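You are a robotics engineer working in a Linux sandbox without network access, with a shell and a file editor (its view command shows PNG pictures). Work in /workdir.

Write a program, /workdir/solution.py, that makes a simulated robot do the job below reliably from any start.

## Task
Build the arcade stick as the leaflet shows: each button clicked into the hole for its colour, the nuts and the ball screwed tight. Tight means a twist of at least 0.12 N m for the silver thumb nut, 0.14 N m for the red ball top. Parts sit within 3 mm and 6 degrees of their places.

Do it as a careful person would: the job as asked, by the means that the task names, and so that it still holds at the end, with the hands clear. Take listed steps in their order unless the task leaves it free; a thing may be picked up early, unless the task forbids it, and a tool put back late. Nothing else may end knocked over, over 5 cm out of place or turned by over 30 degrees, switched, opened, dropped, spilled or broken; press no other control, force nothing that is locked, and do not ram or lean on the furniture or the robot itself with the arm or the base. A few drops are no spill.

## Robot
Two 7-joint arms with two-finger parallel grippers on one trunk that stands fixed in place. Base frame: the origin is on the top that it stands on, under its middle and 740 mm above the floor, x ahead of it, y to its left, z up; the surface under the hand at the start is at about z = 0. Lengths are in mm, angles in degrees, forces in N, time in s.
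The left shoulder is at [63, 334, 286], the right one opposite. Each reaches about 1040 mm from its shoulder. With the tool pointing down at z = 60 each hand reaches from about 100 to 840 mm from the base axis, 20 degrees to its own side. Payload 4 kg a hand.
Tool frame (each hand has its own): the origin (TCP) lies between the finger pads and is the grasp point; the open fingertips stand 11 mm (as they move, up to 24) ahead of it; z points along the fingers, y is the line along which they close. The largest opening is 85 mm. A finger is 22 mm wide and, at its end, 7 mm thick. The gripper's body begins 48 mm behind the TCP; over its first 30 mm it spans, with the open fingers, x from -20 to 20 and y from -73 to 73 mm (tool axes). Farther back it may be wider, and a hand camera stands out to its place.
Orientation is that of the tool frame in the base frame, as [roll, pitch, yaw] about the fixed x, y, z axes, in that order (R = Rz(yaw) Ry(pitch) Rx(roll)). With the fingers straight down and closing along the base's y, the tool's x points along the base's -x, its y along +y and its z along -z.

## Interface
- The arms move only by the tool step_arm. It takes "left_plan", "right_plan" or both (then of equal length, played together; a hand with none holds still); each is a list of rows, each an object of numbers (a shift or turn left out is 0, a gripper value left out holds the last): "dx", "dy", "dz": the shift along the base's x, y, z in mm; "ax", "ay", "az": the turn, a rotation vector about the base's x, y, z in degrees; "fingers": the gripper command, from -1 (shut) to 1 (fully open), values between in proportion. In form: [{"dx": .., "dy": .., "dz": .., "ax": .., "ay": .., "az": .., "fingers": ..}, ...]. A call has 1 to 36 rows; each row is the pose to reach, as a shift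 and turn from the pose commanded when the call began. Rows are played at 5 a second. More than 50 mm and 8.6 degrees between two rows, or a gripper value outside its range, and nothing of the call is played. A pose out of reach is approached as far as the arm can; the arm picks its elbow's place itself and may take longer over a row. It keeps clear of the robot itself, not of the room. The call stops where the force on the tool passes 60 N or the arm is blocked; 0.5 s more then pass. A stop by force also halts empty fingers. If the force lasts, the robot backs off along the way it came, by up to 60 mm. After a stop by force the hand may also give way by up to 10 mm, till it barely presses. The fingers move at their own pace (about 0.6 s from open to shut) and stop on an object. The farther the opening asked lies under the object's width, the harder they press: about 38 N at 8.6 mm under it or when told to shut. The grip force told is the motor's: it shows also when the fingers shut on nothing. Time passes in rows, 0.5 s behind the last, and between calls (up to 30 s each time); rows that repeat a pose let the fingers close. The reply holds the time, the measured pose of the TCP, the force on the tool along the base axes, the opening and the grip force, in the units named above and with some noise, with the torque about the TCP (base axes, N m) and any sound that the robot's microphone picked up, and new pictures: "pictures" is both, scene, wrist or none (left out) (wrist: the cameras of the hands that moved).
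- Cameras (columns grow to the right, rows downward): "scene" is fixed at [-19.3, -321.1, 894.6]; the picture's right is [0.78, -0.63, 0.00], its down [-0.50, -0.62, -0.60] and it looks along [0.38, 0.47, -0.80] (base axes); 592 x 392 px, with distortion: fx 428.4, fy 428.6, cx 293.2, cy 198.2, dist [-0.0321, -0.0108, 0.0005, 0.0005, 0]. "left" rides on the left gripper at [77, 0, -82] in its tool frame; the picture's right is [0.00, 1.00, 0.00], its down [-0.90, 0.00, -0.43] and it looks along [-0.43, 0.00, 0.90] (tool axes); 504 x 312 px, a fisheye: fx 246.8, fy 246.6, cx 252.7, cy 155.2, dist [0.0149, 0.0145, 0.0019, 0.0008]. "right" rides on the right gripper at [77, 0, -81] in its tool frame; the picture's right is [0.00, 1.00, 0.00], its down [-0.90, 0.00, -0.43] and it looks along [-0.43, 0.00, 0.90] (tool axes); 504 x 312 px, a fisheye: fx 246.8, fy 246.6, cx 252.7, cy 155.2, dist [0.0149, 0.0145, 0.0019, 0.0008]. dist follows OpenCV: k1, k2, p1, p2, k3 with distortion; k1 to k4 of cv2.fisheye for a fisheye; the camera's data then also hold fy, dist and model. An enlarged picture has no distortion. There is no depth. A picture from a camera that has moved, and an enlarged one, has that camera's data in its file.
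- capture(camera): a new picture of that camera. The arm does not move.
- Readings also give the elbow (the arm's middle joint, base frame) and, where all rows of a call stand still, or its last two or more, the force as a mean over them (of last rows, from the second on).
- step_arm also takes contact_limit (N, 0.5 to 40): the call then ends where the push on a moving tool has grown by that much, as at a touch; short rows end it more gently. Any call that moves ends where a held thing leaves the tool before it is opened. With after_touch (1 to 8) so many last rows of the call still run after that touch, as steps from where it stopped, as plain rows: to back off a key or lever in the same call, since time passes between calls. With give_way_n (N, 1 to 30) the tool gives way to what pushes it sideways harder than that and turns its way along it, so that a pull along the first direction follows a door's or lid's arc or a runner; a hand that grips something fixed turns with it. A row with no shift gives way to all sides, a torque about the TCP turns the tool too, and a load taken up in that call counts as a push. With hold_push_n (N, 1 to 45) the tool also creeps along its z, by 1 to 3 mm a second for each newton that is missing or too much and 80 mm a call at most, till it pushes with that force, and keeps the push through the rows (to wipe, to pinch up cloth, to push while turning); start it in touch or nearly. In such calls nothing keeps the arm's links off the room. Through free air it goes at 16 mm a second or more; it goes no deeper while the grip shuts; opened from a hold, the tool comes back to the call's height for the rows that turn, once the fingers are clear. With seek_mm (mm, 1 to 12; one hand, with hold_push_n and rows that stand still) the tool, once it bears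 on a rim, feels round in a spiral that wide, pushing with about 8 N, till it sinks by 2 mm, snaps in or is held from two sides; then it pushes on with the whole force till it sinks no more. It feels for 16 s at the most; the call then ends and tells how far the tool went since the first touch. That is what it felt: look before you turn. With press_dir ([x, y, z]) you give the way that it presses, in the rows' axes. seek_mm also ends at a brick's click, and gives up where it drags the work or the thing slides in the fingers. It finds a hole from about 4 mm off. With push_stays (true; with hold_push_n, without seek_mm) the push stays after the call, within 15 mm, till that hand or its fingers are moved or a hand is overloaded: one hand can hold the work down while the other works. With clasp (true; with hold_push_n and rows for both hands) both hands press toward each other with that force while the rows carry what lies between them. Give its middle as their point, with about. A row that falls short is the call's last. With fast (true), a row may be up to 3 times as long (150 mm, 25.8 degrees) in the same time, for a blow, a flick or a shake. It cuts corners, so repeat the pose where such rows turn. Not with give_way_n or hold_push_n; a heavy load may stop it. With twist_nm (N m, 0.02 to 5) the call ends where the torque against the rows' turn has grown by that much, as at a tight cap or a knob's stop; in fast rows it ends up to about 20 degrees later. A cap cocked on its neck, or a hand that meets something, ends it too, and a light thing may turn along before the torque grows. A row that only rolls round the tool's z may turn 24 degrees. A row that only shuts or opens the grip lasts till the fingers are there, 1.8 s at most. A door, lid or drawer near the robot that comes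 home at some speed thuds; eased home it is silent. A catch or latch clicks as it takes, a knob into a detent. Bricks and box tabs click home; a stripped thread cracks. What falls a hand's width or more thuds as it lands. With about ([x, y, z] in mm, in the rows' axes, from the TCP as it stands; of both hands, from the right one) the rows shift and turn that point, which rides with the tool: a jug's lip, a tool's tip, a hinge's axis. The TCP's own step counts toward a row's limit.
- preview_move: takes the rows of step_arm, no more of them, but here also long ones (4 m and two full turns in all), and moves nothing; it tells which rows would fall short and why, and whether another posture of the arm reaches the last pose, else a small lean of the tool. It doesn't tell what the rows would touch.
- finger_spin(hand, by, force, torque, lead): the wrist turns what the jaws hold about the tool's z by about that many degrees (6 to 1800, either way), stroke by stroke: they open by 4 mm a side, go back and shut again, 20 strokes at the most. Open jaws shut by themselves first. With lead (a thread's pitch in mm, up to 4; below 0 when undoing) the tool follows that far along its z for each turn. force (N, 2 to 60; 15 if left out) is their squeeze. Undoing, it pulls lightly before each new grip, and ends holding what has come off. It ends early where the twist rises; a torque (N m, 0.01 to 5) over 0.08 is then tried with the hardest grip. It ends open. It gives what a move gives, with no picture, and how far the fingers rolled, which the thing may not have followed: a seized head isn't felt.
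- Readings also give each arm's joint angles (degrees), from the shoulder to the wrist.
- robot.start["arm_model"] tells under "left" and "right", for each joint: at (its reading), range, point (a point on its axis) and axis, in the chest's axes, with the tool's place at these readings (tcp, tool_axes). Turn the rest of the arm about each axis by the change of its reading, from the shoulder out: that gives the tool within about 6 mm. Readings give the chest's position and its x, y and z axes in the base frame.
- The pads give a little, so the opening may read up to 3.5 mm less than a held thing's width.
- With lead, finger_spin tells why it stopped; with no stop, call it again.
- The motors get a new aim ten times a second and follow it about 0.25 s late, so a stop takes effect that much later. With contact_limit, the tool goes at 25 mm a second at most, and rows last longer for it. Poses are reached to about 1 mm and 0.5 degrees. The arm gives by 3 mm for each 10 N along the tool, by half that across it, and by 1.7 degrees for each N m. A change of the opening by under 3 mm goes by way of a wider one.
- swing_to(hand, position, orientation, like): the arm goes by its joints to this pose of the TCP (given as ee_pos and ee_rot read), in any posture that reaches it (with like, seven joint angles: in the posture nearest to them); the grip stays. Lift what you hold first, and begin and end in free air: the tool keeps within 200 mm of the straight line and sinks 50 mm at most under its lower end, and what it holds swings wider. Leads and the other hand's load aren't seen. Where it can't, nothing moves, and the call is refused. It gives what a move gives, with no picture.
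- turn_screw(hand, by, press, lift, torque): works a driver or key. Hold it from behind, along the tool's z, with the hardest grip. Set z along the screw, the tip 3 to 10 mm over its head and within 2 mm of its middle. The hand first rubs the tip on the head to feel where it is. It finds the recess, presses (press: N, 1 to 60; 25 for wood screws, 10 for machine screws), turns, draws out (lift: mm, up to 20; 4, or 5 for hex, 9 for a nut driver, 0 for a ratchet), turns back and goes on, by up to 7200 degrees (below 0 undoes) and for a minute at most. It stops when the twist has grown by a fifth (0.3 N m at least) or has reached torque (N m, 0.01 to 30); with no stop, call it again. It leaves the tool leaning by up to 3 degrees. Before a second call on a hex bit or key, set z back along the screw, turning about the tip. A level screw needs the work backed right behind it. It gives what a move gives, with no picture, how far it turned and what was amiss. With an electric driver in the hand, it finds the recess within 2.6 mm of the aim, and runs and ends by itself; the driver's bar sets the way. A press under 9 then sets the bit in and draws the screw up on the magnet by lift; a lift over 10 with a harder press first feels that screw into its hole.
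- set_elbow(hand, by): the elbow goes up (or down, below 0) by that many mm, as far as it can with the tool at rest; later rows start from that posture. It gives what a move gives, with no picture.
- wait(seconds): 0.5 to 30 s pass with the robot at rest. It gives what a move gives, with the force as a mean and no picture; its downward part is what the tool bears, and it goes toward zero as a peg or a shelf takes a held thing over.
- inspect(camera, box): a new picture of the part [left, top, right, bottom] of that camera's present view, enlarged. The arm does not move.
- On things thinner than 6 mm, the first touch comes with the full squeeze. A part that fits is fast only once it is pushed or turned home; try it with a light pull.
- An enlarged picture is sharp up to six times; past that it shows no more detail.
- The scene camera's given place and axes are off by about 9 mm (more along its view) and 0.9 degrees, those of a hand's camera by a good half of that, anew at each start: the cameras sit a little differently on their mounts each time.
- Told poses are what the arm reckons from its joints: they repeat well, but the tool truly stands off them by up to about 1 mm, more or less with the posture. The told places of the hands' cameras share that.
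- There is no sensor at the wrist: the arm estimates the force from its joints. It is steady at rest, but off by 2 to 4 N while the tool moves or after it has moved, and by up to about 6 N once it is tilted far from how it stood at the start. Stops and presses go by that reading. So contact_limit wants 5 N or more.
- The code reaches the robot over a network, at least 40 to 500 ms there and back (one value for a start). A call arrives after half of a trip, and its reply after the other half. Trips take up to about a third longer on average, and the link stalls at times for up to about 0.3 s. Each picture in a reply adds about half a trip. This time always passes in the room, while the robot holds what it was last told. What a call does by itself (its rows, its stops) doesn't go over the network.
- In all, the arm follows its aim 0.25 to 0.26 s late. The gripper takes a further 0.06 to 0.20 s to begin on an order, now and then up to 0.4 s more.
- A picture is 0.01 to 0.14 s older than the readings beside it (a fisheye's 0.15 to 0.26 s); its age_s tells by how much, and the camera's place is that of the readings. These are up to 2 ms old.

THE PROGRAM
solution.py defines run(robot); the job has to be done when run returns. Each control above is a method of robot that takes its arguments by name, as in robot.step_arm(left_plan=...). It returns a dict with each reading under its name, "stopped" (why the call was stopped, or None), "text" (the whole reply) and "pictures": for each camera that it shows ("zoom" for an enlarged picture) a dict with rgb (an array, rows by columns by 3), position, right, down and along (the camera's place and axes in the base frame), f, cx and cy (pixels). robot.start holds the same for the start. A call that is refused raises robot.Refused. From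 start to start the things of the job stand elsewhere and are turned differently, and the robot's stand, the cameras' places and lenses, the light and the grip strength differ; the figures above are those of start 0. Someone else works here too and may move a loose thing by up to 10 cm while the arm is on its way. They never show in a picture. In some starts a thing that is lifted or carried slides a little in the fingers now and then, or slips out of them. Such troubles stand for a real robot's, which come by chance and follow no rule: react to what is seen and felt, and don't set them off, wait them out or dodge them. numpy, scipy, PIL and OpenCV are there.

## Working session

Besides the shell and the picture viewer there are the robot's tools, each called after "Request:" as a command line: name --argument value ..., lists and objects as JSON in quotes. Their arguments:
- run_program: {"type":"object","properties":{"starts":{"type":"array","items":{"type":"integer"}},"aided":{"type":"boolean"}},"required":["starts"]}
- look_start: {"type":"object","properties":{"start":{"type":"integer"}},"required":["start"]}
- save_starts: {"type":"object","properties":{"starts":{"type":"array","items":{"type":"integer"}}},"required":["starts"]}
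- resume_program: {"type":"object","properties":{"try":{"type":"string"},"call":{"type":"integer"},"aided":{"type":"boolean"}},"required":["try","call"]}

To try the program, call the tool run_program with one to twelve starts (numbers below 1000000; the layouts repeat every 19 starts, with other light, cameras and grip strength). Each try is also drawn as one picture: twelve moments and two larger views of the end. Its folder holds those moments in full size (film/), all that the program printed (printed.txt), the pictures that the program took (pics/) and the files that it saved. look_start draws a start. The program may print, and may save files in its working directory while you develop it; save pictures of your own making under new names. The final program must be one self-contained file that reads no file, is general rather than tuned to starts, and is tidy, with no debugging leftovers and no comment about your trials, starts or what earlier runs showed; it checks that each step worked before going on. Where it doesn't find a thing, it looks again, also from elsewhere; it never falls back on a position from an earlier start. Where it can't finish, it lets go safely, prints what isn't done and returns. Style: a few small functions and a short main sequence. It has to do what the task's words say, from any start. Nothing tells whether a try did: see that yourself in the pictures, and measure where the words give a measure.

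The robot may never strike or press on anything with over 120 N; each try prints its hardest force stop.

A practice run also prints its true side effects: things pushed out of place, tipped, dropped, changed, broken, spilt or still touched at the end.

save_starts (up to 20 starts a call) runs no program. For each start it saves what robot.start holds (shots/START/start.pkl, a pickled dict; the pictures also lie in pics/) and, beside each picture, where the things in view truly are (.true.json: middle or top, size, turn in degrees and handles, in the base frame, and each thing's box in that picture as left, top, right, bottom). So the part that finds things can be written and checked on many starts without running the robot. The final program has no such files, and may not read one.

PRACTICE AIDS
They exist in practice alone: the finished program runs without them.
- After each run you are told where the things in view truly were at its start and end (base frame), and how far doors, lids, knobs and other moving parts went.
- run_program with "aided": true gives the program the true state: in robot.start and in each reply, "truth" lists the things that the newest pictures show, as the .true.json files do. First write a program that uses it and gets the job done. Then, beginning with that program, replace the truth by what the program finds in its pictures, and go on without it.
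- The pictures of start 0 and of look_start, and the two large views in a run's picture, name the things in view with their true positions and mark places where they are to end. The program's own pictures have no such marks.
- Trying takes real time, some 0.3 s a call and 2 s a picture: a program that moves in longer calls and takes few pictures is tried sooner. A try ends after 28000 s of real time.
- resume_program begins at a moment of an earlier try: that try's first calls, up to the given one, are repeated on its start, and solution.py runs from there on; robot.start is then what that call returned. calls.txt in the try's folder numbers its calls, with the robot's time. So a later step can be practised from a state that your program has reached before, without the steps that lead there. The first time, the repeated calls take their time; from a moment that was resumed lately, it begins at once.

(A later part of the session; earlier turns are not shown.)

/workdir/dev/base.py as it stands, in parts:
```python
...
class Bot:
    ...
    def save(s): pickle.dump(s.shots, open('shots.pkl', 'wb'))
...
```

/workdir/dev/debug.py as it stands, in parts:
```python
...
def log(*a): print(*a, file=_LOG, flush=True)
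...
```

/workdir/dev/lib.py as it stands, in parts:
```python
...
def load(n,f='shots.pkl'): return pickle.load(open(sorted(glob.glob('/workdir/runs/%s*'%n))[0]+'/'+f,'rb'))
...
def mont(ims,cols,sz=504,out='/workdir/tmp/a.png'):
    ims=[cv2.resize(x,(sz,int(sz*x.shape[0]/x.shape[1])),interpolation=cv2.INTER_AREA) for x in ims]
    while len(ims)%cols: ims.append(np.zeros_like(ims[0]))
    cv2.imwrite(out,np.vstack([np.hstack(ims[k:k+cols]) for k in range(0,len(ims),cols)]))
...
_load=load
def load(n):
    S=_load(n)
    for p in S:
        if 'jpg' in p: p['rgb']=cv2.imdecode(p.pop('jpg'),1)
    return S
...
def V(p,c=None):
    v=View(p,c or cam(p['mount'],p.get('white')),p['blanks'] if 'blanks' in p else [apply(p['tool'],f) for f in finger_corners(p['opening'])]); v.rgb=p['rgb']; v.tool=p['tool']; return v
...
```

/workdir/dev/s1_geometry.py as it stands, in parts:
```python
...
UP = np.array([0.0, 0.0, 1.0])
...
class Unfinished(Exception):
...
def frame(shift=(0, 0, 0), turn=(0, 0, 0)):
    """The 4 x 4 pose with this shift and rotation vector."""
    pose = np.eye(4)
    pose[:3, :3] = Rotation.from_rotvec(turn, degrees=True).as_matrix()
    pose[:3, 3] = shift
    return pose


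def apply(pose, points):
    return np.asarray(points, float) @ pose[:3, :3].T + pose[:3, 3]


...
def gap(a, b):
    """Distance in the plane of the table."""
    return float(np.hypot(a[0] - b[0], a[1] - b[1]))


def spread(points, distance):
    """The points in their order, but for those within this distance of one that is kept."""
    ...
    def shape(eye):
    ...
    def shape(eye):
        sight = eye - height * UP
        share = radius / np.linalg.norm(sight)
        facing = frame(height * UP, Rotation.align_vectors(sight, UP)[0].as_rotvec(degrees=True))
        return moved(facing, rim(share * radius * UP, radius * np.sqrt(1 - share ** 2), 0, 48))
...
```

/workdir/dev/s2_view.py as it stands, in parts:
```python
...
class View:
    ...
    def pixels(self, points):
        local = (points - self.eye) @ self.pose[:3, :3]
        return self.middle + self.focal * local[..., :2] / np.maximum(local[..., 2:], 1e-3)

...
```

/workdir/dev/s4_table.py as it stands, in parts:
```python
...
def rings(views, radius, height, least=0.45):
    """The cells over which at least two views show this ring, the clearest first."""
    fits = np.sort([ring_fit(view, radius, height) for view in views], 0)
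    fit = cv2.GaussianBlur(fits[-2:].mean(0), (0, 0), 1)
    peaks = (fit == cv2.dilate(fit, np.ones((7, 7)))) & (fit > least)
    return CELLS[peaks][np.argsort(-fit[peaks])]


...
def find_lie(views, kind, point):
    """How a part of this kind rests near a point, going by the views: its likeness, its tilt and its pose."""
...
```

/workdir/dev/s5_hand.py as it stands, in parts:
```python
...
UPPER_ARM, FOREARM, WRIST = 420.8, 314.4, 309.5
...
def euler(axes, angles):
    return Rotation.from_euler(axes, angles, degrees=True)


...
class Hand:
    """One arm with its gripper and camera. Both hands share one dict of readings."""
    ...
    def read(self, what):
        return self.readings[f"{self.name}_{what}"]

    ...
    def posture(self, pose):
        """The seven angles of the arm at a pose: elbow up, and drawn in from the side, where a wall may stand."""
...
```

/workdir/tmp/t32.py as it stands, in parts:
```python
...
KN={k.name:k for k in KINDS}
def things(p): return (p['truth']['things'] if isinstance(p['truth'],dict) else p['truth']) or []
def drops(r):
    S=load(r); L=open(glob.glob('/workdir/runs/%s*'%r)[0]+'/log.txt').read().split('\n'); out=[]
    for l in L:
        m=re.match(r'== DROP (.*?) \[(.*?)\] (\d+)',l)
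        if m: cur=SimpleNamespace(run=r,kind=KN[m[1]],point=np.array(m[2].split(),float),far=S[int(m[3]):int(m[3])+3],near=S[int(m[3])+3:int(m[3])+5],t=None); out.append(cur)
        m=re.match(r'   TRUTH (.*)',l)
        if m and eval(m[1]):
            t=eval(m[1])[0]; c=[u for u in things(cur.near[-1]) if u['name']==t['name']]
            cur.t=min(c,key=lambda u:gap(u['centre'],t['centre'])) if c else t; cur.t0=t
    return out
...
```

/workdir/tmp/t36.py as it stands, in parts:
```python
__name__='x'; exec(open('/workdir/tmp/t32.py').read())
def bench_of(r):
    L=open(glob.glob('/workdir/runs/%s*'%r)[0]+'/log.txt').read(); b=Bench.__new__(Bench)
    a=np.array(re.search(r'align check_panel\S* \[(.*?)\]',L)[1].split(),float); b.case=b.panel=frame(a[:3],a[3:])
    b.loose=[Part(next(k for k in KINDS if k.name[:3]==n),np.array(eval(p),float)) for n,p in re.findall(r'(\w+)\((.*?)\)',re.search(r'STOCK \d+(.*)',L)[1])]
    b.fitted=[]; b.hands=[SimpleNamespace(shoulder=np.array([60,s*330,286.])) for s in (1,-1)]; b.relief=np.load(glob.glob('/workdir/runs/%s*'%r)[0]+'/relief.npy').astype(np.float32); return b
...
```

```bash
cd /workdir && for r in 024_start66 024_start71; do echo "#### $r"; grep -E "^(== (DROP|LOST|REG)|!!|    STRAYS|    find_lie|    pick_fallen)" runs/$r*/log.txt | grep -v "still missed" | cut -c1-130 | sed -E 's/ +/ /g; s/stand_up<recover//'; done
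```

```text
#### 024_start66
!! SETBACK rise<pick_panel<mount_panel the left hand lost what it held
== DROP thumb nut [458. 113. 0.] 47
 STRAYS thumb nut [[506.0, 216.0]]
 find_lie  thumb nut s0.59 tilt 90 at [507.04 211.88 9.75] hd -3
== DROP thumb nut [465.5 74. 0. ] 53
 find_lie  thumb nut s1.03 tilt 0 at [447.52 74.01 6.5 ] hd 8
== REGAINED 24.30000000000001
== DROP thumb nut [461. 201.5 0. ] 59
 STRAYS thumb nut [[354.0, 230.0], [399.0, 179.0], [660.0, 180.0], [393.0, 155.0]]
 find_lie  thumb nut s0.88 tilt 90 at [353.57 231.02 9.75] hd -111
 pick_fallen  lean -62 foot [-9.24 0.22 20.88]
 find_lie  thumb nut s1.00 tilt 0 at [ 19.73 153.86 6.5 ] hd -8
== REGAINED 93.10000000000002
== DROP black button [398. 69.5 0. ] 67
 find_lie  black button s1.14 tilt 0 at [399.68 69.03 17. ] hd 9
== REGAINED 18.0
== DROP black button [389. 122. 0.] 73
 find_lie  black button s0.42 tilt 180 at [417.51 151.73 16. ] hd -14
 STRAYS black button []
== DROP red button [ 266. -154. 0.] 79
 STRAYS red button [[442.0, -253.0]]
 find_lie  red button s1.01 tilt 80 at [ 443.01 -254.48 15.17] hd 28
 pick_fallen  lean -62 foot [-23.58 1.37 29.52]
!! SETBACK descend<put_down<stand_up the right hand met something on its way down
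!! SETBACK swing<travel<approach no way for the right arm: it found no way there; nothing moved
 find_lie  red button s1.11 tilt 0 at [372.84 -94.79 17. ] hd -5
== REGAINED 104.0
== DROP yellow button [137. -13. 0.] 90
 STRAYS yellow button [[153.0, 0.0]]
 find_lie  yellow button s0.90 tilt 80 at [153.84 -0.06 15.17] hd -165
!! SETBACK descend<pick_fallen<stand_up the right hand met something on its way down
 STRAYS yellow button [[154.0, 0.0]]
 find_lie  yellow button s0.88 tilt 80 at [153.84 -0.41 15.17] hd -165
!! SETBACK descend<pick_fallen<stand_up the right hand met something on its way down
 STRAYS yellow button [[153.0, 0.0]]
 find_lie  yellow button s0.89 tilt 80 at [153.71 -0.66 15.17] hd -165
!! SETBACK descend<pick_fallen<stand_up the right hand met something on its way down
== LOST the right hand met something on its way down
== DROP green button [102.5 173. 0. ] 106
 STRAYS green button []
!! SETBACK descend<pick<pick the right hand met something on its way down
== LOST the right hand met something on its way down
#### 024_start71
== DROP thumb nut [462.5 141.5 0. ] 28
 STRAYS thumb nut [[394.0, 201.0]]
 find_lie  thumb nut s0.68 tilt 90 at [382.97 213.53 9.75] hd -95
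== DROP thumb nut [452. 62. 0.] 34
 find_lie  thumb nut s1.02 tilt 0 at [422.44 74.23 6.5 ] hd 0
== REGAINED 26.900000000000034
== DROP thumb nut [414.5 129.5 0. ] 40
 find_lie  thumb nut s0.83 tilt 180 at [449.03 87.4 6.5 ] hd -10
 pick_fallen  lean -62 foot [-9.44 0.35 27.09]
 find_lie  thumb nut s0.64 tilt 90 at [ 27.7 156.32 9.75] hd -161
!! SETBACK  the thumb nut does not stay upright
 STRAYS thumb nut [[79.0, -34.0], [-67.0, 74.0], [62.0, 12.0], [31.0, 158.0]]
 find_lie  thumb nut s0.23 tilt 44 at [ 66.73 -40.67 8.81] hd -29
 find_lie  thumb nut s0.00 tilt 0 at [-55.2 68.72 6.5 ] hd -1
 find_lie  thumb nut s0.60 tilt 90 at [61.38 7.37 9.75] hd -12
!! SETBACK confirm<pick<pick the black button is not where it was
== LOST the black button is not where it was
== DROP black button [407. 6.5 0. ] 58
 find_lie  black button s0.53 tilt 180 at [386.61 -37.6 16. ] hd 0
 STRAYS black button [[387.0, 67.0], [378.0, -39.0]]
 find_lie  black button s1.00 tilt 80 at [387.28 66.89 12.23] hd -1
 pick_fallen  lean -62 foot [-23.61 -0.24 26.55]
 find_lie  black button s0.38 tilt 180 at [ 27.38 160.67 16. ] hd -23
!! SETBACK  the black button does not stay upright
 STRAYS black button [[123.0, 176.0]]
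 find_lie  black button s1.07 tilt 80 at [122.98 175.56 12.23] hd 20
 pick_fallen  lean -60 foot [-20.23 0.16 27.23]
 find_lie  black button s0.46 tilt 180 at [ 18.65 149.38 16. ] hd 0
!! SETBACK  the black button does not stay upright
 find_lie  black button s0.49 tilt 180 at [ 22.74 150.83 16. ] hd 0
 STRAYS black button []
== DROP red button [ 333.5 -157. 0. ] 80
 find_lie  red button s1.12 tilt 0 at [ 334.64 -152.64 17. ] hd 2
== REGAINED 16.0
== DROP yellow button [ 189.5 -128.5 0. ] 86
 STRAYS yellow button []
== DROP green button [ 390.5 -124. 0. ] 90
 STRAYS green button []
== DROP sleeve [ 497. -193. 0.] 96
 find_lie  sleeve s0.28 tilt 90 at [ 411.58 -221.71 6.97] hd -137
 STRAYS sleeve [[433.0, -52.0]]
 find_lie  sleeve s0.54 tilt 0 at [435.73 -49.65 21. ] hd 14
```

```bash
cd /workdir && for r in 022_start57 022_start69 024_start66; do echo "### $r"; n=$(grep -n "lost what it held" runs/$r/log.txt | head -1 | cut -d: -f1); sed -n "$((n-9)),$((n))p" runs/$r/log.txt | sed -E "s/, /,/g; s/ +/ /g" | cut -c1-260; done; ls runs/022_start57 runs/022_start57/film | head -40
```

```text
### 022_start57
 pinpoint identify<confirm black button [496.09 393.83 0. ] s0.27
 pinpoint identify<confirm sleeve [487.92 390.46 6. ] s0.18
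 pinpoint identify<confirm dust disc [494.43 395.83 14. ] s0.20
#153 descend<pick<pick l t 326.3 [488.6,392.7,42.9] [-179.9,-0.1,3.6] F [0.4,0.9,1.9] w 33.6 0.1 e [323,335,614] j3 12 j7 18 
#154 descend<pick<pick l t 327.9 [488.3,393.3,25.4] [-179.9,-0.1,3.6] F [-0.2,0.4,1.4] w 33.6 0.0 e [335,334,604] j3 13 j7 20 
#155 grip<pick<pick l t 329.1 [488.5,393.1,25.9] [179.9,0.0,3.5] F [0.7,0.7,0.9] w 19.9 25.0 e [336,335,604] j3 13 j7 20 
#156 rise<pick<pick l t 330.4 [488.9,393.1,40.6] [179.9,0.0,3.5] F [0.0,0.5,-0.7] w 19.9 25.5 e [326,333,612] j3 13 j7 19 
#157 rise<pick<pick l t 332.0 [488.5,392.7,170.0] [179.9,0.1,3.5] F [-0.3,0.3,0.3] w 19.9 26.4 e [244,324,664] j3 17 j7 14 
#158 swing<travel<approach l t 339.0 [438.4,303.0,169.2] [-179.7,0.0,109.5] F [0.7,-0.3,1.3] w 0.0 21.0 e [200,317,682] j3 5 j7 -111 STOP stopped (left hand): the held thing left the tool; the commanded pose is now the measured one {'heard': 'thud','stopped (l
!! SETBACK swing<travel<approach the left hand lost what it held
### 022_start69
 colour_of pinpoint<identify COLOUR yellow
 pinpoint identify<confirm sleeve [530.92 363.25 6. ] s0.00
 pinpoint identify<confirm dust disc [522.01 361.23 14. ] s0.29
#167 descend<pick<pick l t 371.2 [516.1,364.5,44.2] [179.9,12.0,171.1] F [-0.6,-0.1,1.5] w 33.7 0.0 e [309,343,625] j3 7 j7 -142 
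#168 descend<pick<pick l t 372.9 [516.5,364.2,27.1] [179.9,12.0,171.2] F [-0.7,0.5,2.0] w 33.7 0.1 e [322,349,615] j3 5 j7 -141 
#169 grip<pick<pick l t 374.0 [516.3,364.1,26.9] [179.9,12.0,171.2] F [-0.5,0.3,1.6] w 20.0 25.1 e [322,349,615] j3 5 j7 -141 
#170 rise<pick<pick l t 375.3 [517.0,363.9,42.4] [179.9,12.0,171.1] F [-0.7,0.0,0.1] w 20.0 25.1 e [310,342,624] j3 7 j7 -141 
#171 rise<pick<pick l t 376.9 [516.6,363.8,170.4] [179.9,12.0,171.1] F [-0.1,-0.6,0.0] w 19.1 24.4 e [219,314,675] j3 19 j7 -150 
#172 swing<travel<approach l t 378.6 [395.7,263.2,170.2] [179.8,12.3,153.6] F [0.6,0.4,0.4] w 0.0 20.1 e [124,325,702] j3 2 j7 -155 {'heard': 'thud'}
!! SETBACK swing<travel<approach the left hand lost what it held
### 024_start66
#43 swing<travel<pick_panel l t 124.3 [420.1,220.8,170.0] [-179.9,0.0,-86.8] F [0.1,-2.7,1.8] w 85.2 0.1 e [193,296,684] j3 0 j7 70 
#44 swing<travel<pick_panel l t 127.0 [324.1,317.9,169.8] [-180.0,-0.2,-36.0] F [0.1,-0.6,1.4] w 85.2 0.1 e [104,329,704] j3 7 j7 35 
#45 descend<pick_panel<mount_panel l t 131.4 [325.1,317.1,76.0] [-180.0,0.0,-36.2] F [-1.0,-0.4,0.6] w 59.2 0.2 e [211,326,678] j3 1 j7 35 
#46 shot 18 panel_in_sight<pick_panel<mount_panel
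 align panel_in_sight<pick_panel [324.22 325.84 18. 0. 0. 0.88] q0.96 d[-0.22 -0.01 0.02]
#47 descend<pick_panel<mount_panel l t 133.8 [324.3,316.3,42.6] [-180.0,0.0,-36.2] F [0.3,-1.1,0.2] w 59.2 0.0 e [255,325,659] j3 1 j7 35 
#48 descend<pick_panel<mount_panel l t 135.2 [324.4,316.7,30.8] [-180.0,0.0,-36.2] F [-1.0,-2.1,1.4] w 59.2 0.1 e [271,325,650] j3 0 j7 35 
#49 grip<pick_panel<mount_panel l t 137.0 [324.5,316.7,31.0] [-180.0,0.0,-36.2] F [-0.9,-2.7,2.2] w 45.0 33.3 e [270,325,650] j3 0 j7 35 
#50 rise<pick_panel<mount_panel l t 139.2 [324.7,316.9,45.5] [-180.0,0.0,-36.2] F [0.1,-1.2,0.0] w 0.0 25.7 e [251,325,661] j3 1 j7 35 STOP stopped in row 3 (left hand): the held thing left the tool; the commanded pose is now the measured one 
!! SETBACK rise<pick_panel<mount_panel the left hand lost what it held
runs/022_start57:
calls.txt
ck.pkl
film
film.png
log.txt
pics
printed.txt
relief.npy
shots.pkl
solution.py

runs/022_start57/film:
00_0s.png
01_62s.png
02_134s.png
03_232s.png
04_364s.png
05_503s.png
06_799s.png
07_1118s.png
08_1495s.png
09_1932s.png
10_2279s.png
11_2714s.png
```

```bash
cd /workdir && grep -E "(grip|rise)<pick_panel" runs/022_start66/log.txt runs/024_start66/log.txt | sed -E "s/, /,/g; s/ +/ /g" | cut -c1-200; grep -h "grip<pick_panel" runs/02[1-4]*/log.txt | sed -E "s/, /,/g; s/ +/ /g" | awk '{print $3,$6,$7,$11,$12}' | head -40; for f in runs/021*/log.txt runs/022*/log.txt; do echo -n "$f $(grep -c '== PICK' $f) "; grep -E "grip<pick<|rise<pick<" $f | awk '{for(i=1;i<=NF;i++) if($i=="w"){w=$(i+1)}} /grip<pick/{w0=w} /rise<pick/{d=w-w0; if(d>0.5||d<-0.5) printf "%s:%.1f->%.1f ", $1, w0, w}'; echo; done
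```

```text
runs/022_start66/log.txt:#48 grip<pick_panel<mount_panel l t 134.5 [325.0,316.9,30.9] [179.8,-0.3,-36.3] F [0.1,-0.9,1.9] w 45.0 33.4 e [271,326,650] j3 0 j7 37 
runs/022_start66/log.txt:#49 rise<pick_panel<mount_panel l t 135.7 [325.1,317.8,45.5] [179.8,-0.4,-36.3] F [0.3,-1.2,-0.9] w 45.0 32.6 e [251,327,661] j3 1 j7 37 
runs/022_start66/log.txt:#50 rise<pick_panel<mount_panel l t 137.6 [324.2,317.8,170.7] [179.8,-0.3,-36.3] F [0.9,-1.5,-1.6] w 45.0 33.1 e [103,333,704] j3 2 j7 35 
runs/024_start66/log.txt:#49 grip<pick_panel<mount_panel l t 137.0 [324.5,316.7,31.0] [-180.0,0.0,-36.2] F [-0.9,-2.7,2.2] w 45.0 33.3 e [270,325,650] j3 0 j7 35 
runs/024_start66/log.txt:#50 rise<pick_panel<mount_panel l t 139.2 [324.7,316.9,45.5] [-180.0,0.0,-36.2] F [0.1,-1.2,0.0] w 0.0 25.7 e [251,325,661] j3 1 j7 35 STOP stopped in row 3 (left hand): the h
runs/024_start66/log.txt:!! SETBACK rise<pick_panel<mount_panel the left hand lost what it held
runs/024_start66/log.txt:#104 grip<pick_panel<mount_panel l t 288.8 [325.5,316.8,30.3] [179.9,0.0,-36.8] F [-0.6,-2.4,2.2] w 45.0 33.3 e [272,325,650] j3 0 j7 36 
runs/024_start66/log.txt:#105 rise<pick_panel<mount_panel l t 290.1 [326.1,316.8,46.1] [-180.0,0.0,-36.8] F [0.6,-1.5,-1.0] w 45.0 33.2 e [251,325,661] j3 1 j7 36 
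runs/024_start66/log.txt:#106 rise<pick_panel<mount_panel l t 291.8 [325.0,317.2,169.7] [179.9,0.0,-36.8] F [-0.9,-1.3,-1.2] w 45.0 32.7 e [106,333,704] j3 1 j7 35 
l [326.4,375.2,31.5] [179.9,-0.2,-36.7] 44.9 37.5
l [389.7,334.2,30.4] [179.7,-0.5,-35.7] 44.8 27.7
l [301.1,357.7,30.7] [180.0,-0.2,-31.9] 44.8 28.7
l [369.8,377.4,30.7] [179.9,0.3,-36.6] 44.7 30.4
l [342.9,372.9,31.3] [179.9,0.1,-32.3] 44.8 41.3
l [318.1,350.7,27.9] [-179.8,-0.1,-82.9] 51.2 42.2
l [327.1,324.9,30.7] [-180.0,0.2,-37.5] 44.8 40.1
l [376.7,377.6,30.6] [-179.8,-0.3,-36.6] 44.6 43.9
l [324.4,317.9,30.9] [-179.9,0.1,-35.9] 44.9 34.2
l [279.0,476.8,32.4] [-179.9,8.3,53.9] 28.4 25.4
l [310.6,417.6,30.5] [-179.9,0.2,-38.2] 44.9 24.4
l [302.1,477.2,31.1] [179.9,0.3,-33.9] 44.8 40.3
l [326.5,374.5,30.7] [-179.8,0.0,-37.1] 44.8 25.3
l [341.5,373.1,31.1] [-179.8,-0.1,-32.7] 44.8 25.1
l [362.6,478.6,30.8] [-180.0,0.0,-36.4] 44.8 23.7
l [325.0,316.9,30.9] [179.8,-0.3,-36.3] 45.0 33.4
l [279.8,478.0,32.4] [179.8,7.9,54.5] 27.9 38.0
l [377.4,374.7,30.8] [179.9,-0.1,-37.2] 44.9 40.0
l [346.8,382.0,31.3] [-179.9,0.0,-38.6] 44.9 24.7
l [319.8,330.4,30.9] [180.0,0.0,-37.9] 44.6 25.2
l [302.4,478.8,30.7] [-179.9,0.3,-34.1] 44.8 23.3
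l [372.6,382.7,30.2] [-180.0,0.0,-34.6] 44.7 29.6
l [342.4,326.5,30.4] [180.0,0.2,-40.7] 44.9 36.0
l [322.0,431.6,31.1] [179.6,0.1,-34.1] 44.8 26.6
l [325.8,374.5,30.6] [-179.9,0.2,-37.0] 44.8 24.9
l [340.7,372.7,30.7] [-179.9,-0.1,-33.0] 44.8 25.1
l [377.5,375.5,30.9] [-179.9,0.2,-37.1] 44.9 39.9
l [348.2,381.5,31.0] [180.0,0.0,-38.8] 44.9 24.5
l [326.4,374.8,31.1] [180.0,0.0,-37.1] 44.8 25.5
l [324.5,316.7,31.0] [-180.0,0.0,-36.2] 45.0 33.3
l [325.5,316.8,30.3] [179.9,0.0,-36.8] 45.0 33.3
l [319.8,330.5,30.6] [179.9,-0.2,-37.8] 44.6 25.6
l [372.9,380.7,30.6] [-180.0,0.3,-35.0] 44.7 29.8
runs/021_start38/log.txt 20 
runs/021_start39/log.txt 15 
runs/021_start40/log.txt 4 
runs/021_start41/log.txt 16 
runs/021_start42/log.txt 16 
runs/021_start44/log.txt 17 
runs/021_start45/log.txt 4 
runs/021_start46/log.txt 17 
runs/021_start47/log.txt 14 
runs/021_start48/log.txt 4 
runs/021_start51/log.txt 4 
runs/021_start53/log.txt 15 
runs/022_start57/log.txt 5 
runs/022_start61/log.txt 20 
runs/022_start62/log.txt 4 
runs/022_start66/log.txt 19 
runs/022_start67/log.txt 19 
runs/022_start68/log.txt 20 
runs/022_start69/log.txt 5 #171:20.0->19.1 
runs/022_start71/log.txt 19 
runs/022_start72/log.txt 20 
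runs/022_start73/log.txt 19 
runs/022_start74/log.txt 9 
runs/022_start75/log.txt 19 
```

```bash
cd /workdir && cat > tmp/t50.py <<'EOF'
__name__='x'; exec(open('/workdir/tmp/t32.py').read())
for r in sys.argv[1:]:
    S=_load(r); L=open(glob.glob('/workdir/runs/%s*'%r)[0]+'/log.txt').read()
    D=[(m[1],np.array(m[2].split(),float),int(m[3])) for m in re.finditer(r'== DROP (.*?) \[(.*?)\] (\d+)',L)]
    print('##',r, re.search(r'align check_panel\S* \[(.*?)\]',L)[1])
    seen={}
    for i,p in enumerate(S):
        for n,pt,k in D:
            if k==i: print('DROP',n,pt[:2],k)
        for t in things(p):
            key=t['name']; c=t['centre']; old=seen.setdefault(key,[])
            if not any(np.linalg.norm(np.subtract(c,o))<4 for o in old):
                old.append(c)
                if D and i>=D[0][2]: print('    ',i,key,np.round(c).tolist(),t.get('tilt'))
EOF
python3 tmp/t50.py 024_start57 024_start66 024_start71 024_start73
```

```text
## 024_start57 270.98 142.3   52.    -0.    -0.   -90.16
DROP thumb nut [419. 137.] 32
     32 silver thumb nut [368.0, 107.0, 7.0] 180
DROP thumb nut [438.5  65. ] 48
     48 silver thumb nut [453.0, 97.0, 7.0] 0
DROP black button [413.  192.5] 54
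DROP red button [342.5 -23.5] 75
     75 red arcade button [375.0, -38.0, 15.0] 80
DROP yellow button [ 519.5 -184. ] 79
     79 yellow arcade button [599.0, -181.0, 19.0] 131
DROP green button [408.5  -1. ] 85
     85 green arcade button [429.0, 38.0, 15.0] 180
     86 green arcade button [409.0, 41.0, 16.0] 178
     87 green arcade button [374.0, 44.0, 16.0] 178
DROP sleeve [246.5 -98.5] 91
     91 lever sleeve [260.0, -102.0, 7.0] 90
## 024_start66 272.19  93.21  52.    -0.    -0.   -90.58
DROP thumb nut [458. 113.] 47
     47 silver thumb nut [396.0, 94.0, 10.0] 90
DROP thumb nut [465.5  74. ] 53
     53 silver thumb nut [448.0, 74.0, 7.0] 0
DROP thumb nut [461.  201.5] 59
     59 silver thumb nut [353.0, 232.0, 10.0] 90
     64 silver thumb nut [19.0, 154.0, 7.0] 0
DROP black button [398.   69.5] 67
DROP black button [389. 122.] 73
DROP red button [ 266. -154.] 79
     79 red arcade button [444.0, -254.0, 15.0] 80
     84 red arcade button [373.0, -94.0, 17.0] 0
DROP yellow button [137. -13.] 90
     90 yellow arcade button [153.0, 0.0, 15.0] 80
DROP green button [102.5 173. ] 106
     106 green arcade button [-268.0, 389.0, -724.0] 177
     107 green arcade button [-264.0, 387.0, -724.0] 179
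     109 green arcade button [-247.0, 380.0, -725.0] 180
     110 green arcade button [-242.0, 378.0, -724.0] 177
     111 green arcade button [-229.0, 373.0, -724.0] 178
## 024_start71 273.22  92.66  52.     0.     0.   -89.95
DROP thumb nut [462.5 141.5] 28
     28 silver thumb nut [382.0, 213.0, 10.0] 90
DROP thumb nut [452.  62.] 34
     34 silver thumb nut [421.0, 73.0, 7.0] 0
DROP thumb nut [414.5 129.5] 40
     40 silver thumb nut [448.0, 86.0, 7.0] 180
     45 silver thumb nut [31.0, 156.0, 10.0] 90
DROP black button [407.    6.5] 58
DROP red button [ 333.5 -157. ] 80
DROP yellow button [ 189.5 -128.5] 86
     86 yellow arcade button [66.0, -163.0, 15.0] 180
     87 yellow arcade button [72.0, -150.0, 15.0] 180
DROP green button [ 390.5 -124. ] 90
     90 green arcade button [422.0, -126.0, 20.0] 117
DROP sleeve [ 497. -193.] 96
     96 lever sleeve [541.0, -279.0, 8.0] 95
## 024_start73 322.47 142.14  52.     0.     0.   -89.92
DROP thumb nut [506.  71.] 28
     28 silver thumb nut [437.0, 92.0, 7.0] 180
```

```bash
cd /workdir && n=$(grep -n "black button s1.00 tilt 80" runs/024_start71/log.txt | cut -d: -f1); tail -n +$n runs/024_start71/log.txt | grep -v "search_near\|align\|shot\|COLOUR" | head -24 | sed -E "s/, /,/g; s/ +/ /g; s/; the commanded pose.*//; s/<stand_up//" | cut -c1-210
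```

```text
 find_lie stand_up<recover black button s1.00 tilt 80 at [387.28 66.89 12.23] hd -1
#223 swing<travel<pick_fallen r t 542.2 [379.1,66.9,169.7] [-179.8,8.0,178.2] F [0.2,-2.8,0.4] w 85.3 0.0 e [194,-155,644] j3 -2 j7 117 
#224 descend<pick_fallen r t 546.8 [379.1,67.5,73.9] [-180.0,8.1,178.5] F [-1.0,-1.3,0.6] w 36.7 0.0 e [220,-113,609] j3 0 j7 115 
#225 descend<pick_fallen r t 549.9 [378.2,67.6,28.9] [-180.0,8.1,178.5] F [-0.5,-2.3,0.9] w 36.7 0.0 e [230,-89,586] j3 1 j7 114 
#226 grip<seize<pick_fallen r t 551.1 [378.1,67.4,28.7] [-179.9,8.1,178.5] F [-0.4,-2.2,0.9] w 27.4 25.8 e [230,-89,586] j3 1 j7 114 
#227 rise<pick_fallen r t 552.4 [378.9,67.9,44.1] [-180.0,8.1,178.5] F [-0.9,-1.5,-1.2] w 27.4 25.2 e [227,-97,594] j3 0 j7 114 
#228 rise<pick_fallen r t 554.1 [378.2,67.6,170.6] [-180.0,8.0,178.5] F [0.0,-1.1,-0.8] w 27.4 26.0 e [192,-155,645] j3 -1 j7 118 
 pick_fallen stand_up<recover lean -62 foot [-23.61 -0.24 26.55]
#229 swing<travel<approach r t 558.6 [42.0,159.0,169.9] [-180.0,-62.2,-161.6] F [-0.8,-0.7,-0.5] w 27.4 26.1 e [218,0,493] j3 -4 j7 139 
#231 descend<put_down r t 564.2 [41.3,159.3,50.8] [-180.0,-62.2,-161.6] F [-1.2,-0.2,1.8] w 27.4 26.2 e [231,32,415] j3 -4 j7 146 
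#232 put_down<recover r t 565.6 [41.3,159.8,50.3] [179.5,-62.3,-161.1] F [-2.7,-1.5,2.4] w 27.4 26.3 e [233,32,414] j3 -4 j7 146 STOP stopped in row 4 (right hand): the force on the tool changed by as much as w
#233 grip<release<put_down r t 566.9 [41.3,159.7,50.3] [-179.6,-61.9,-161.8] F [-2.3,-1.8,1.3] w 42.1 0.0 e [231,32,415] j3 -4 j7 146 
#234 rise<put_down r t 568.2 [40.8,159.4,65.7] [-179.7,-61.9,-161.8] F [-1.4,-1.5,-1.3] w 42.1 0.2 e [231,28,427] j3 -4 j7 145 
#235 rise<put_down r t 569.6 [41.2,159.2,170.3] [-179.6,-61.7,-161.9] F [-1.5,-0.2,1.0] w 42.1 0.0 e [221,-2,494] j3 -6 j7 138 
#236 grip<rise<put_down r t 570.9 [40.9,159.2,169.8] [-179.6,-61.9,-161.8] F [-1.2,0.0,0.8] w 85.3 0.0 e [221,-1,493] j3 -6 j7 138 
#237 swing<travel<view_from r t 575.8 [29.9,155.4,166.9] [-179.9,-0.1,153.5] F [-0.3,-2.5,0.6] w 85.3 0.1 e [59,-109,644] j3 -2 j7 59 
#239 swing<travel<view_from r t 577.9 [119.7,139.9,169.8] [-179.9,-0.2,142.8] F [-1.0,-2.5,1.2] w 85.3 0.1 e [94,-123,650] j3 0 j7 60 
#240 swing<travel<view_from r t 584.9 [29.9,155.6,167.0] [-179.8,0.2,33.6] F [0.7,-2.6,1.5] w 85.3 0.0 e [53,-110,644] j3 0 j7 -60 
 find_lie stand_up<recover black button s0.38 tilt 180 at [ 27.38 160.67 16. ] hd -23
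!! SETBACK stand_up<recover the black button does not stay upright
#242 grip<release<free_hands r t 586.5 [30.0,155.6,167.1] [-179.8,0.2,33.7] F [0.6,-2.5,1.6] w 85.3 0.1 e [53,-110,644] j3 0 j7 -60 
#243 swing<travel<view_from r t 588.5 [-24.9,155.0,290.6] [-179.9,0.1,40.4] F [-0.9,-1.2,1.2] w 85.3 0.1 e [40,-146,664] j3 -3 j7 -60 
#245 swing<travel<view_from r t 590.1 [69.8,174.1,290.0] [180.0,0.2,29.6] F [-2.4,-1.2,0.7] w 85.3 0.0 e [69,-134,658] j3 1 j7 -59 
#247 swing<travel<view_from r t 592.1 [70.0,85.7,290.2] [-179.9,0.0,29.2] F [-0.8,0.3,-0.1] w 85.3 0.1 e [69,-216,691] j3 0 j7 -59 
```

```bash
cd /workdir && cat > tmp/t51.py <<'EOF'
__name__='x'; exec(open('/workdir/tmp/t32.py').read())
S=load(sys.argv[1]); mont([np.ascontiguousarray(S[int(i)]['rgb'][:,:,::-1]) for i in sys.argv[2:]],4,380)
EOF
grep -n "shot" runs/024_start71/log.txt | sed -n 59,76p | cut -c1-100; python3 tmp/t51.py 024_start71 63 64 65 66 67 68 69 70
```

```text
803:#210 shot 58 view_from<look_around
805:#212 shot 59 view_from<look_around
807:#214 shot 60 view_from<look_around
810:#216 shot 61 view_from<views_round<close_views
812:#218 shot 62 view_from<views_round<close_views
987:#220 shot 63 view_from<views_round<close_views
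989:#222 shot 64 view_from<views_round<close_views
1015:#238 shot 65 view_from<views_round<close_views
1018:#241 shot 66 view_from<views_round<close_views
1032:#244 shot 67 view_from<look_around
1034:#246 shot 68 view_from<look_around
1036:#248 shot 69 view_from<look_around
1202:#250 shot 70 view_from<views_round<close_views
1204:#252 shot 71 view_from<views_round<close_views
1230:#268 shot 72 view_from<views_round<close_views
1233:#271 shot 73 view_from<views_round<close_views
1247:#274 shot 74 view_from<look_around
1249:#276 shot 75 view_from<look_around
```

View /workdir/tmp/a.png

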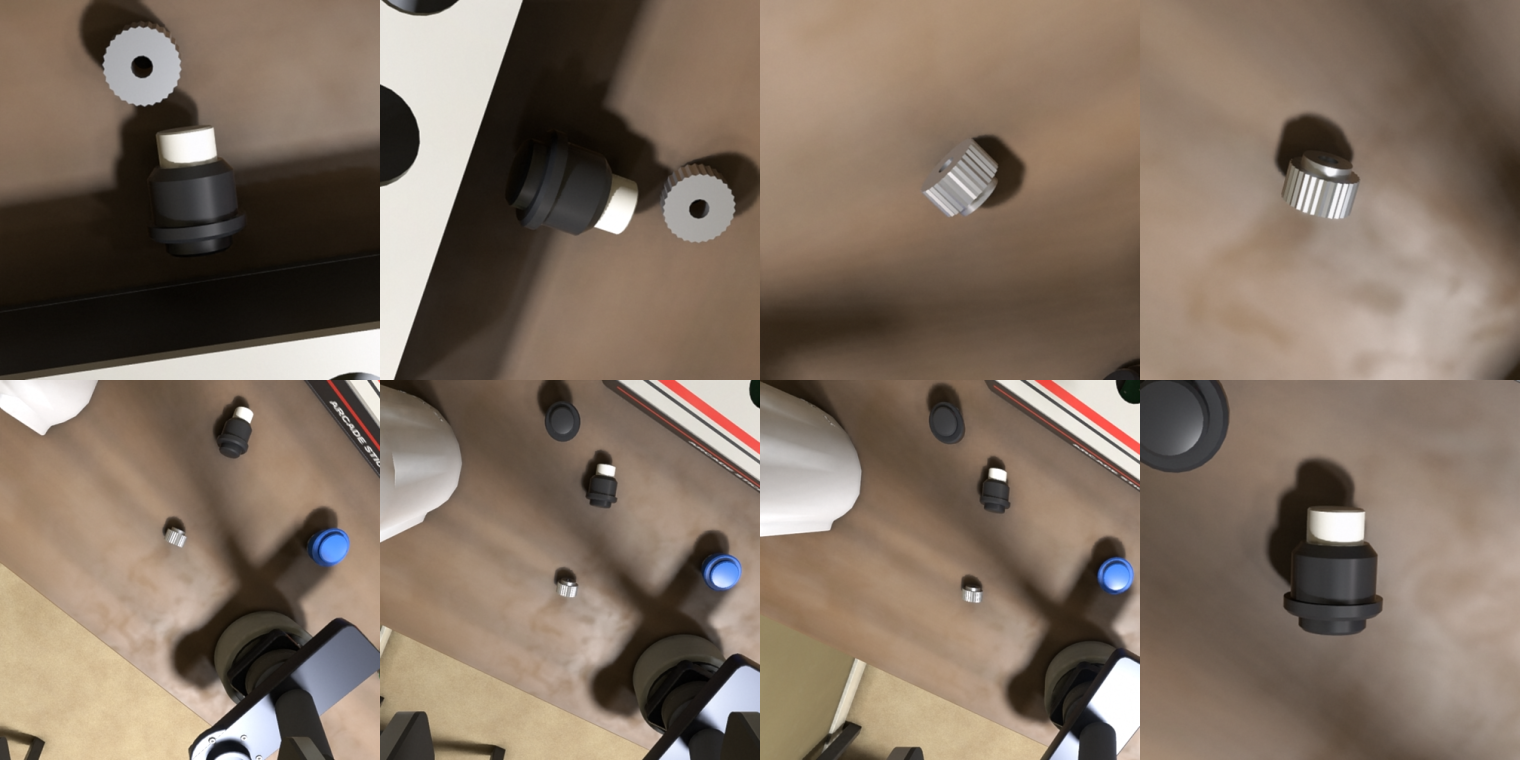

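```bash
cd /workdir && n=$(grep -n "== DROP" runs/024_start73/log.txt | head -1 | cut -d: -f1); tail -n +$n runs/024_start73/log.txt | grep -v "search_near\|align\|shot\|COLOUR\|STOCK" | sed -n 5,22p | sed -E "s/, /,/g; s/ +/ /g; s/; the commanded pose.*//; s/<stand_up//" | cut -c1-230; n=$(grep -n "red button s1.01 tilt 80" runs/024_start66/log.txt | cut -d: -f1); tail -n +$n runs/024_start66/log.txt | grep -v "search_near\|align\|shot\|COLOUR" | sed -n 8,22p | sed -E "s/, /,/g; s/ +/ /g; s/; the commanded pose.*//; s/<stand_up//" | cut -c1-230; grep -m1 STOCK runs/024_start73/log.txt
```

```text
#93 swing<travel<view_from r t 243.6 [479.9,80.3,260.3] [-180.0,0.2,173.5] F [-1.9,0.7,-1.6] w 84.9 0.1 e [264,-147,605] j3 -3 j7 128 
#94 swing<travel<view_from r t 245.6 [496.0,2.4,288.8] [179.8,0.0,166.3] F [0.0,-0.8,-2.7] w 84.9 0.0 e [254,-196,634] j3 -2 j7 128 
#96 swing<travel<view_from r t 248.7 [480.3,19.6,259.8] [179.8,-0.1,168.9] F [-1.2,-1.1,-1.4] w 84.9 0.1 e [252,-188,632] j3 -3 j7 128 
#97 swing<travel<view_from r t 253.1 [435.7,91.9,156.5] [180.0,0.0,108.4] F [-1.4,0.0,-1.1] w 84.9 0.2 e [254,-127,599] j3 -1 j7 60 
#99 swing<travel<view_from r t 260.3 [435.2,92.1,156.2] [-179.8,0.0,-11.5] F [-1.6,-0.7,-1.1] w 84.9 0.1 e [248,-123,600] j3 1 j7 -59 
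 find_lie stand_up<recover thumb nut s0.99 tilt 180 at [436.13 91.49 6.5 ] hd -1
#101 swing<travel<pick_fallen r t 270.5 [428.3,91.0,169.7] [179.7,20.1,178.3] F [-1.4,-1.6,-2.5] w 84.9 0.1 e [188,-133,635] j3 0 j7 106 
#102 descend<pick_fallen r t 275.2 [428.4,92.1,72.8] [-179.7,19.9,178.5] F [-2.4,-0.5,0.3] w 30.0 0.1 e [205,-83,594] j3 4 j7 101 
#103 descend<pick_fallen r t 278.3 [429.1,92.2,28.9] [-179.7,19.9,179.1] F [2.2,-0.8,3.6] w 30.0 0.1 e [214,-60,570] j3 5 j7 98 
#104 grip<seize<pick_fallen r t 279.6 [429.2,91.1,28.3] [-179.6,19.7,179.1] F [1.0,-2.7,3.1] w 20.1 30.9 e [215,-61,570] j3 5 j7 98 
#105 rise<pick_fallen r t 280.9 [428.0,92.4,43.1] [-179.7,19.8,179.0] F [-2.7,-2.8,-2.7] w 20.1 29.6 e [212,-68,578] j3 4 j7 99 
#106 rise<pick_fallen r t 282.6 [428.0,91.5,170.1] [-179.7,19.8,179.0] F [-1.9,0.3,0.4] w 20.1 30.0 e [189,-131,634] j3 0 j7 107 
 pick_fallen stand_up<recover lean -62 foot [-8.56 0.66 27.85]
#107 swing<travel<approach r t 288.0 [125.8,157.5,169.7] [-179.9,-62.0,-170.4] F [-2.4,1.5,-1.1] w 20.1 30.2 e [271,-28,489] j3 -4 j7 139 
#109 descend<put_down r t 294.4 [125.1,157.8,51.7] [179.8,-61.1,-170.0] F [-1.6,1.5,-0.3] w 20.1 30.2 e [285,1,416] j3 -3 j7 146 STOP stopped in row 27 (right hand): the force on the tool changed by as much as was asked
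!! SETBACK descend<put_down the right hand met something on its way down
#110 rise<free_hands r t 295.7 [125.4,157.9,66.3] [-179.7,-62.1,-170.5] F [-1.6,0.9,-0.8] w 20.1 29.8 e [286,-2,422] j3 -4 j7 145 
#111 rise<free_hands r t 297.4 [125.3,157.6,170.0] [-179.5,-62.0,-170.6] F [-4.0,1.6,-1.9] w 20.1 29.6 e [270,-27,488] j3 -4 j7 139 
#294 rise<pick_fallen r t 747.5 [435.1,-258.7,170.6] [180.0,8.0,-151.2] F [-2.3,-1.6,-1.7] w 32.9 33.8 e [170,-314,692] j3 4 j7 -155 
 pick_fallen stand_up<recover lean -62 foot [-23.58 1.37 29.52]
#295 swing<travel<approach r t 751.3 [419.8,20.0,259.5] [180.0,-0.2,-112.5] F [-0.1,1.3,0.6] w 32.9 34.1 e [208,-195,656] j3 0 j7 -157 
#296 swing<travel<approach r t 754.5 [382.4,-86.9,170.2] [179.7,-62.1,-54.8] F [-1.2,1.5,2.5] w 32.9 33.6 e [163,-36,569] j3 2 j7 -150 
#298 descend<put_down r t 760.2 [382.9,-87.1,60.3] [179.7,-62.1,-54.8] F [1.2,0.4,2.9] w 32.9 33.6 e [180,17,492] j3 3 j7 -158 STOP stopped in row 24 (right hand): the force on the tool changed by as much as was asked
!! SETBACK descend<put_down the right hand met something on its way down
#299 rise<free_hands r t 761.5 [383.1,-86.4,74.7] [179.7,-62.0,-54.9] F [-1.1,-0.3,2.9] w 32.9 33.8 e [177,11,503] j3 3 j7 -157 
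#300 rise<free_hands r t 763.0 [382.0,-87.2,169.8] [179.6,-61.9,-54.8] F [-1.3,-0.4,1.4] w 32.9 33.9 e [160,-36,569] j3 3 j7 -150 
#301 swing<travel<approach r t 767.0 [360.3,-100.3,170.2] [180.0,0.1,-113.6] F [-0.8,-1.5,-1.6] w 32.9 34.1 e [172,-250,683] j3 1 j7 -150 
#302 REFUSED swing<travel<approach {'hand': 'right','position': [388.15284099119657,-107.32008456410261,170.0],'orientation': [180.0,-62.0,156.13217405668638],'like': [10.967818231479926,56.23242206371761,1.8508275304237242e-15,74
!! SETBACK swing<travel<approach no way for the right arm: it found no way there; nothing moved
#303 swing<travel<approach r t 771.2 [378.8,-85.5,169.8] [179.7,-61.8,-98.6] F [0.4,-0.9,1.6] w 32.9 34.4 e [274,-31,491] j3 1 j7 -156 
#305 descend<put_down<free_hands r t 776.9 [378.6,-84.9,52.4] [-179.8,-62.1,-99.1] F [2.6,0.0,2.7] w 33.2 34.4 e [261,19,410] j3 14 j7 -153 
#306 put_down<free_hands r t 779.0 [378.3,-85.3,43.5] [179.9,-62.0,-98.8] F [-1.4,-0.7,5.9] w 33.2 34.0 e [261,20,404] j3 14 j7 -153 STOP stopped in row 7 (right hand): the force on the tool changed by as much as was asked
#307 grip<release<put_down r t 780.2 [378.3,-85.3,43.5] [180.0,-62.0,-98.9] F [-1.3,0.4,1.6] w 47.1 0.0 e [261,20,404] j3 14 j7 -154 
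    STOCK 19 thu(506,71,0) thu(447,260,0) thu(497,258,0) thu(516,191,0) bla(470,212,0) bla(465,135,0) bla(330,-26,0) bla(441,30,0) red(90,-119,0) red(236,-70,0) yel(612,-127,0) yel(428,-97,0) gre(390,-25,0) gre(89,87,0) blu(365,-119,0) blu(446,-25,0) sle(495,5,6) dus(510,-47,14) bal(510,-98,6)
```

```bash
cd /workdir && python3 - <<'EOF'
from PIL import Image
import glob
f=sorted(glob.glob('runs/024_start73/film/*.png')); print(f)
ims=[Image.open(x) for x in f[-3:]]; print(ims[0].size)
w,h=ims[0].size; o=Image.new('RGB',(w*2,h)); o.paste(ims[0],(0,0)); o.paste(ims[2],(w,0)); o.thumbnail((1500,900)); o.save('tmp/a.png')
EOF
```

```text
['runs/024_start73/film/00_0s.png', 'runs/024_start73/film/01_24s.png', 'runs/024_start73/film/02_36s.png', 'runs/024_start73/film/03_62s.png', 'runs/024_start73/film/04_112s.png', 'runs/024_start73/film/05_131s.png', 'runs/024_start73/film/06_156s.png', 'runs/024_start73/film/07_174s.png', 'runs/024_start73/film/08_215s.png', 'runs/024_start73/film/09_253s.png', 'runs/024_start73/film/10_288s.png', 'runs/024_start73/film/11_338s.png']
(640, 400)
```

View /workdir/tmp/a.png

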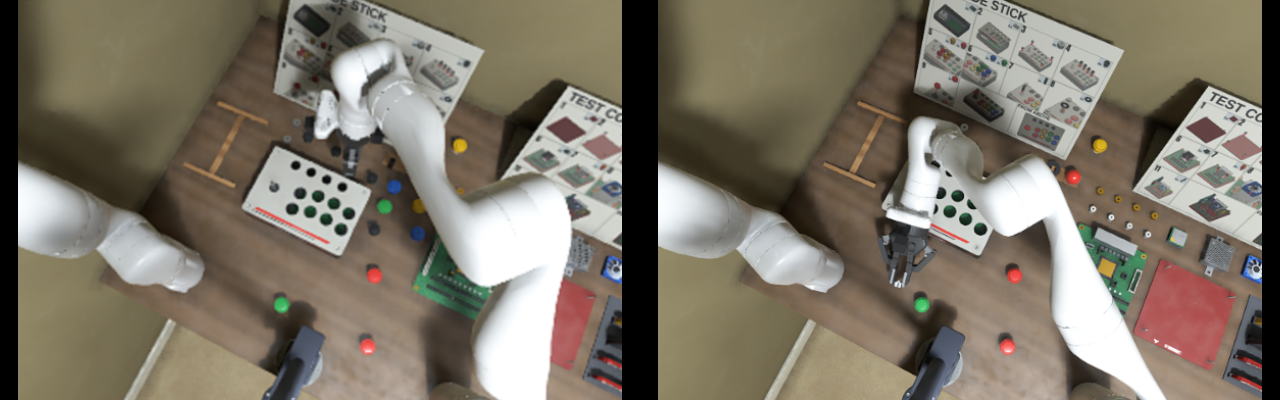

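```bash
cd /workdir && cat tmp/t41.py; cat > tmp/t52.py <<'EOF'
exec(open('/workdir/dev/lib.py').read())
h=Hand.__new__(Hand); h.name='right'; h.shoulder=np.array([60,-330,286.])
for p,r in (([125.1,157.8,51.7],[179.8,-61.1,-170.0]),([41.3,159.3,32.8],[-180.0,-62.2,-161.6]),([382.9,-87.1,60.3],[179.7,-62.1,-54.8]),([378.3,-85.3,43.5],[179.9,-62.0,-98.8])):
    T=frame(p); T[:3,:3]=euler('xyz',r).as_matrix(); print(h.posture(T), apply(T,(0,0,-WRIST)))
EOF
python3 tmp/t52.py; grep "descend<put_down\|SETBACK" runs/024_start73/log.txt | sed -E "s/, /,/g; s/ +/ /g; s/STOP.*row/row/" | cut -c1-170
```

```text
exec(open('/workdir/dev/lib.py').read())
s=pickle.load(open('/workdir/shots/0/start.pkl','rb')); b=Bench(SimpleNamespace(start=s))
h=b.hands[0]; print(h.shoulder)
for r in (180,200,250,300,400,500,600,650,680,700):
    p=h.shoulder*(1,1,0)+r*towards(-30)+25*UP
    print(r,h.reaches(p),h.posture(tool_pose(p,0))[4:6],h.posture(h.over(tool_pose(p,0)))[4:6],[''.join('x' if h.attains(tool_pose(p,hd,l)) else '.' for hd in range(-180,180,15)) for l in (0,12,-62)])
[  58.11   71.87    0.     61.44   41.06   95.28 -147.02] [392.13 203.79 201.27]
[  67.28   73.99    0.     61.69   41.92   94.18 -148.15] [301.08 245.72 177.15]
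[ 70.38  60.72   0.    95.04 -47.45  77.54 159.83] [226.56 137.34 205.12]
[ 54.98  73.18  -0.    60.95 -23.61 104.01 160.95] [420.64 184.67 188.8 ]
#109 descend<put_down<stand_up r t 294.4 [125.1,157.8,51.7] [179.8,-61.1,-170.0] F [-1.6,1.5,-0.3] w 20.1 30.2 e [285,1,416] j3 -3 j7 146 row's li 
!! SETBACK descend<put_down<stand_up the right hand met something on its way down
#114 descend<put_down<free_hands r t 305.4 [125.6,158.5,51.6] [179.4,-61.0,-170.2] F [-4.0,1.1,2.3] w 20.1 30.1 e [288,-2,417] j3 -4 j7 146 row's li 
!! SETBACK descend<put_down<free_hands the right hand met something on its way down
#119 descend<put_down<free_hands r t 316.2 [125.4,158.6,50.6] [-179.9,-60.8,-170.5] F [-4.5,0.4,1.9] w 20.1 30.1 e [287,-1,417] j3 -4 j7 145 row's li 
!! SETBACK descend<put_down<free_hands the right hand met something on its way down
#124 descend<put_down<free_hands r t 327.0 [125.7,158.4,51.2] [179.8,-61.0,-170.1] F [-2.5,3.2,0.3] w 20.1 30.0 e [287,0,416] j3 -4 j7 145 row's li 
!! SETBACK descend<put_down<free_hands the right hand met something on its way down
#129 descend<put_down<free_hands r t 337.8 [125.3,158.7,51.8] [179.5,-61.4,-169.8] F [-3.9,1.7,1.6] w 20.1 30.2 e [288,0,415] j3 -4 j7 145 row's li 
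!! SETBACK descend<put_down<free_hands the right hand met something on its way down
```

```bash
cd /workdir && cat > tmp/t53.py <<'EOF'
__name__='x'; exec(open('/workdir/tmp/t32.py').read())
C=[('024_start57',75,'red button',(375,-38,15)),('024_start57',91,'sleeve',(260,-102,7)),('024_start66',47,'thumb nut',(396,94,10)),('024_start71',28,'thumb nut',(382,213,10)),('024_start71',90,'green button',(422,-126,20)),('024_start71',96,'sleeve',(541,-279,8)),('024_start57',79,'yellow button',(599,-181,19)),('024_start71',86,'yellow button',(70,-155,15))]
ims=[]; cache={}
for r,k,n,c in C:
    S=cache.get(r) or cache.setdefault(r,load(r)); far=[V(p) for p in S[k:k+3]]; kind=KN[n]; c=np.array(c,float)
    P=rings(far,kind.width/2,kind.width/2-2,0.25); P=spread(P,14); d=[gap(p,c) for p in P]; i=int(np.argmin(d))
    sc,tilt,pose=find_lie(far,kind,c*(1,1,0)); print(r,n,'rank',i,'of',len(P),'d %.0f'%d[i],'lie %.2f/%d'%(sc,tilt),'e %.0f'%gap(apply(pose,kind.height/2*UP),c))
    for v in far:
        u=v.pixels(c).astype(int); h=int(45*v.focal/np.linalg.norm(v.eye-c)); im=cv2.copyMakeBorder(v.rgb[:,:,::-1],400,400,400,400,0); u=np.clip(u+400,h,np.array(im.shape[1::-1])-h); ims.append(im[u[1]-h:u[1]+h,u[0]-h:u[0]+h])
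mont(ims,6,240)
EOF
python3 tmp/t53.py
```

```text
024_start57 red button rank 12 of 50 d 6 lie 0.39/180 e 3
024_start57 sleeve rank 63 of 124 d 15 lie 0.93/90 e 1
024_start66 thumb nut rank 3 of 111 d 4 lie 0.59/180 e 4
024_start71 thumb nut rank 2 of 110 d 4 lie 0.61/90 e 19
024_start71 green button rank 14 of 45 d 4 lie 0.37/180 e 8
024_start71 sleeve rank 39 of 89 d 12 lie 0.75/90 e 2
024_start57 yellow button rank 2 of 52 d 5 lie 0.54/180 e 5
024_start71 yellow button rank 13 of 46 d 4 lie 0.32/180 e 8
```

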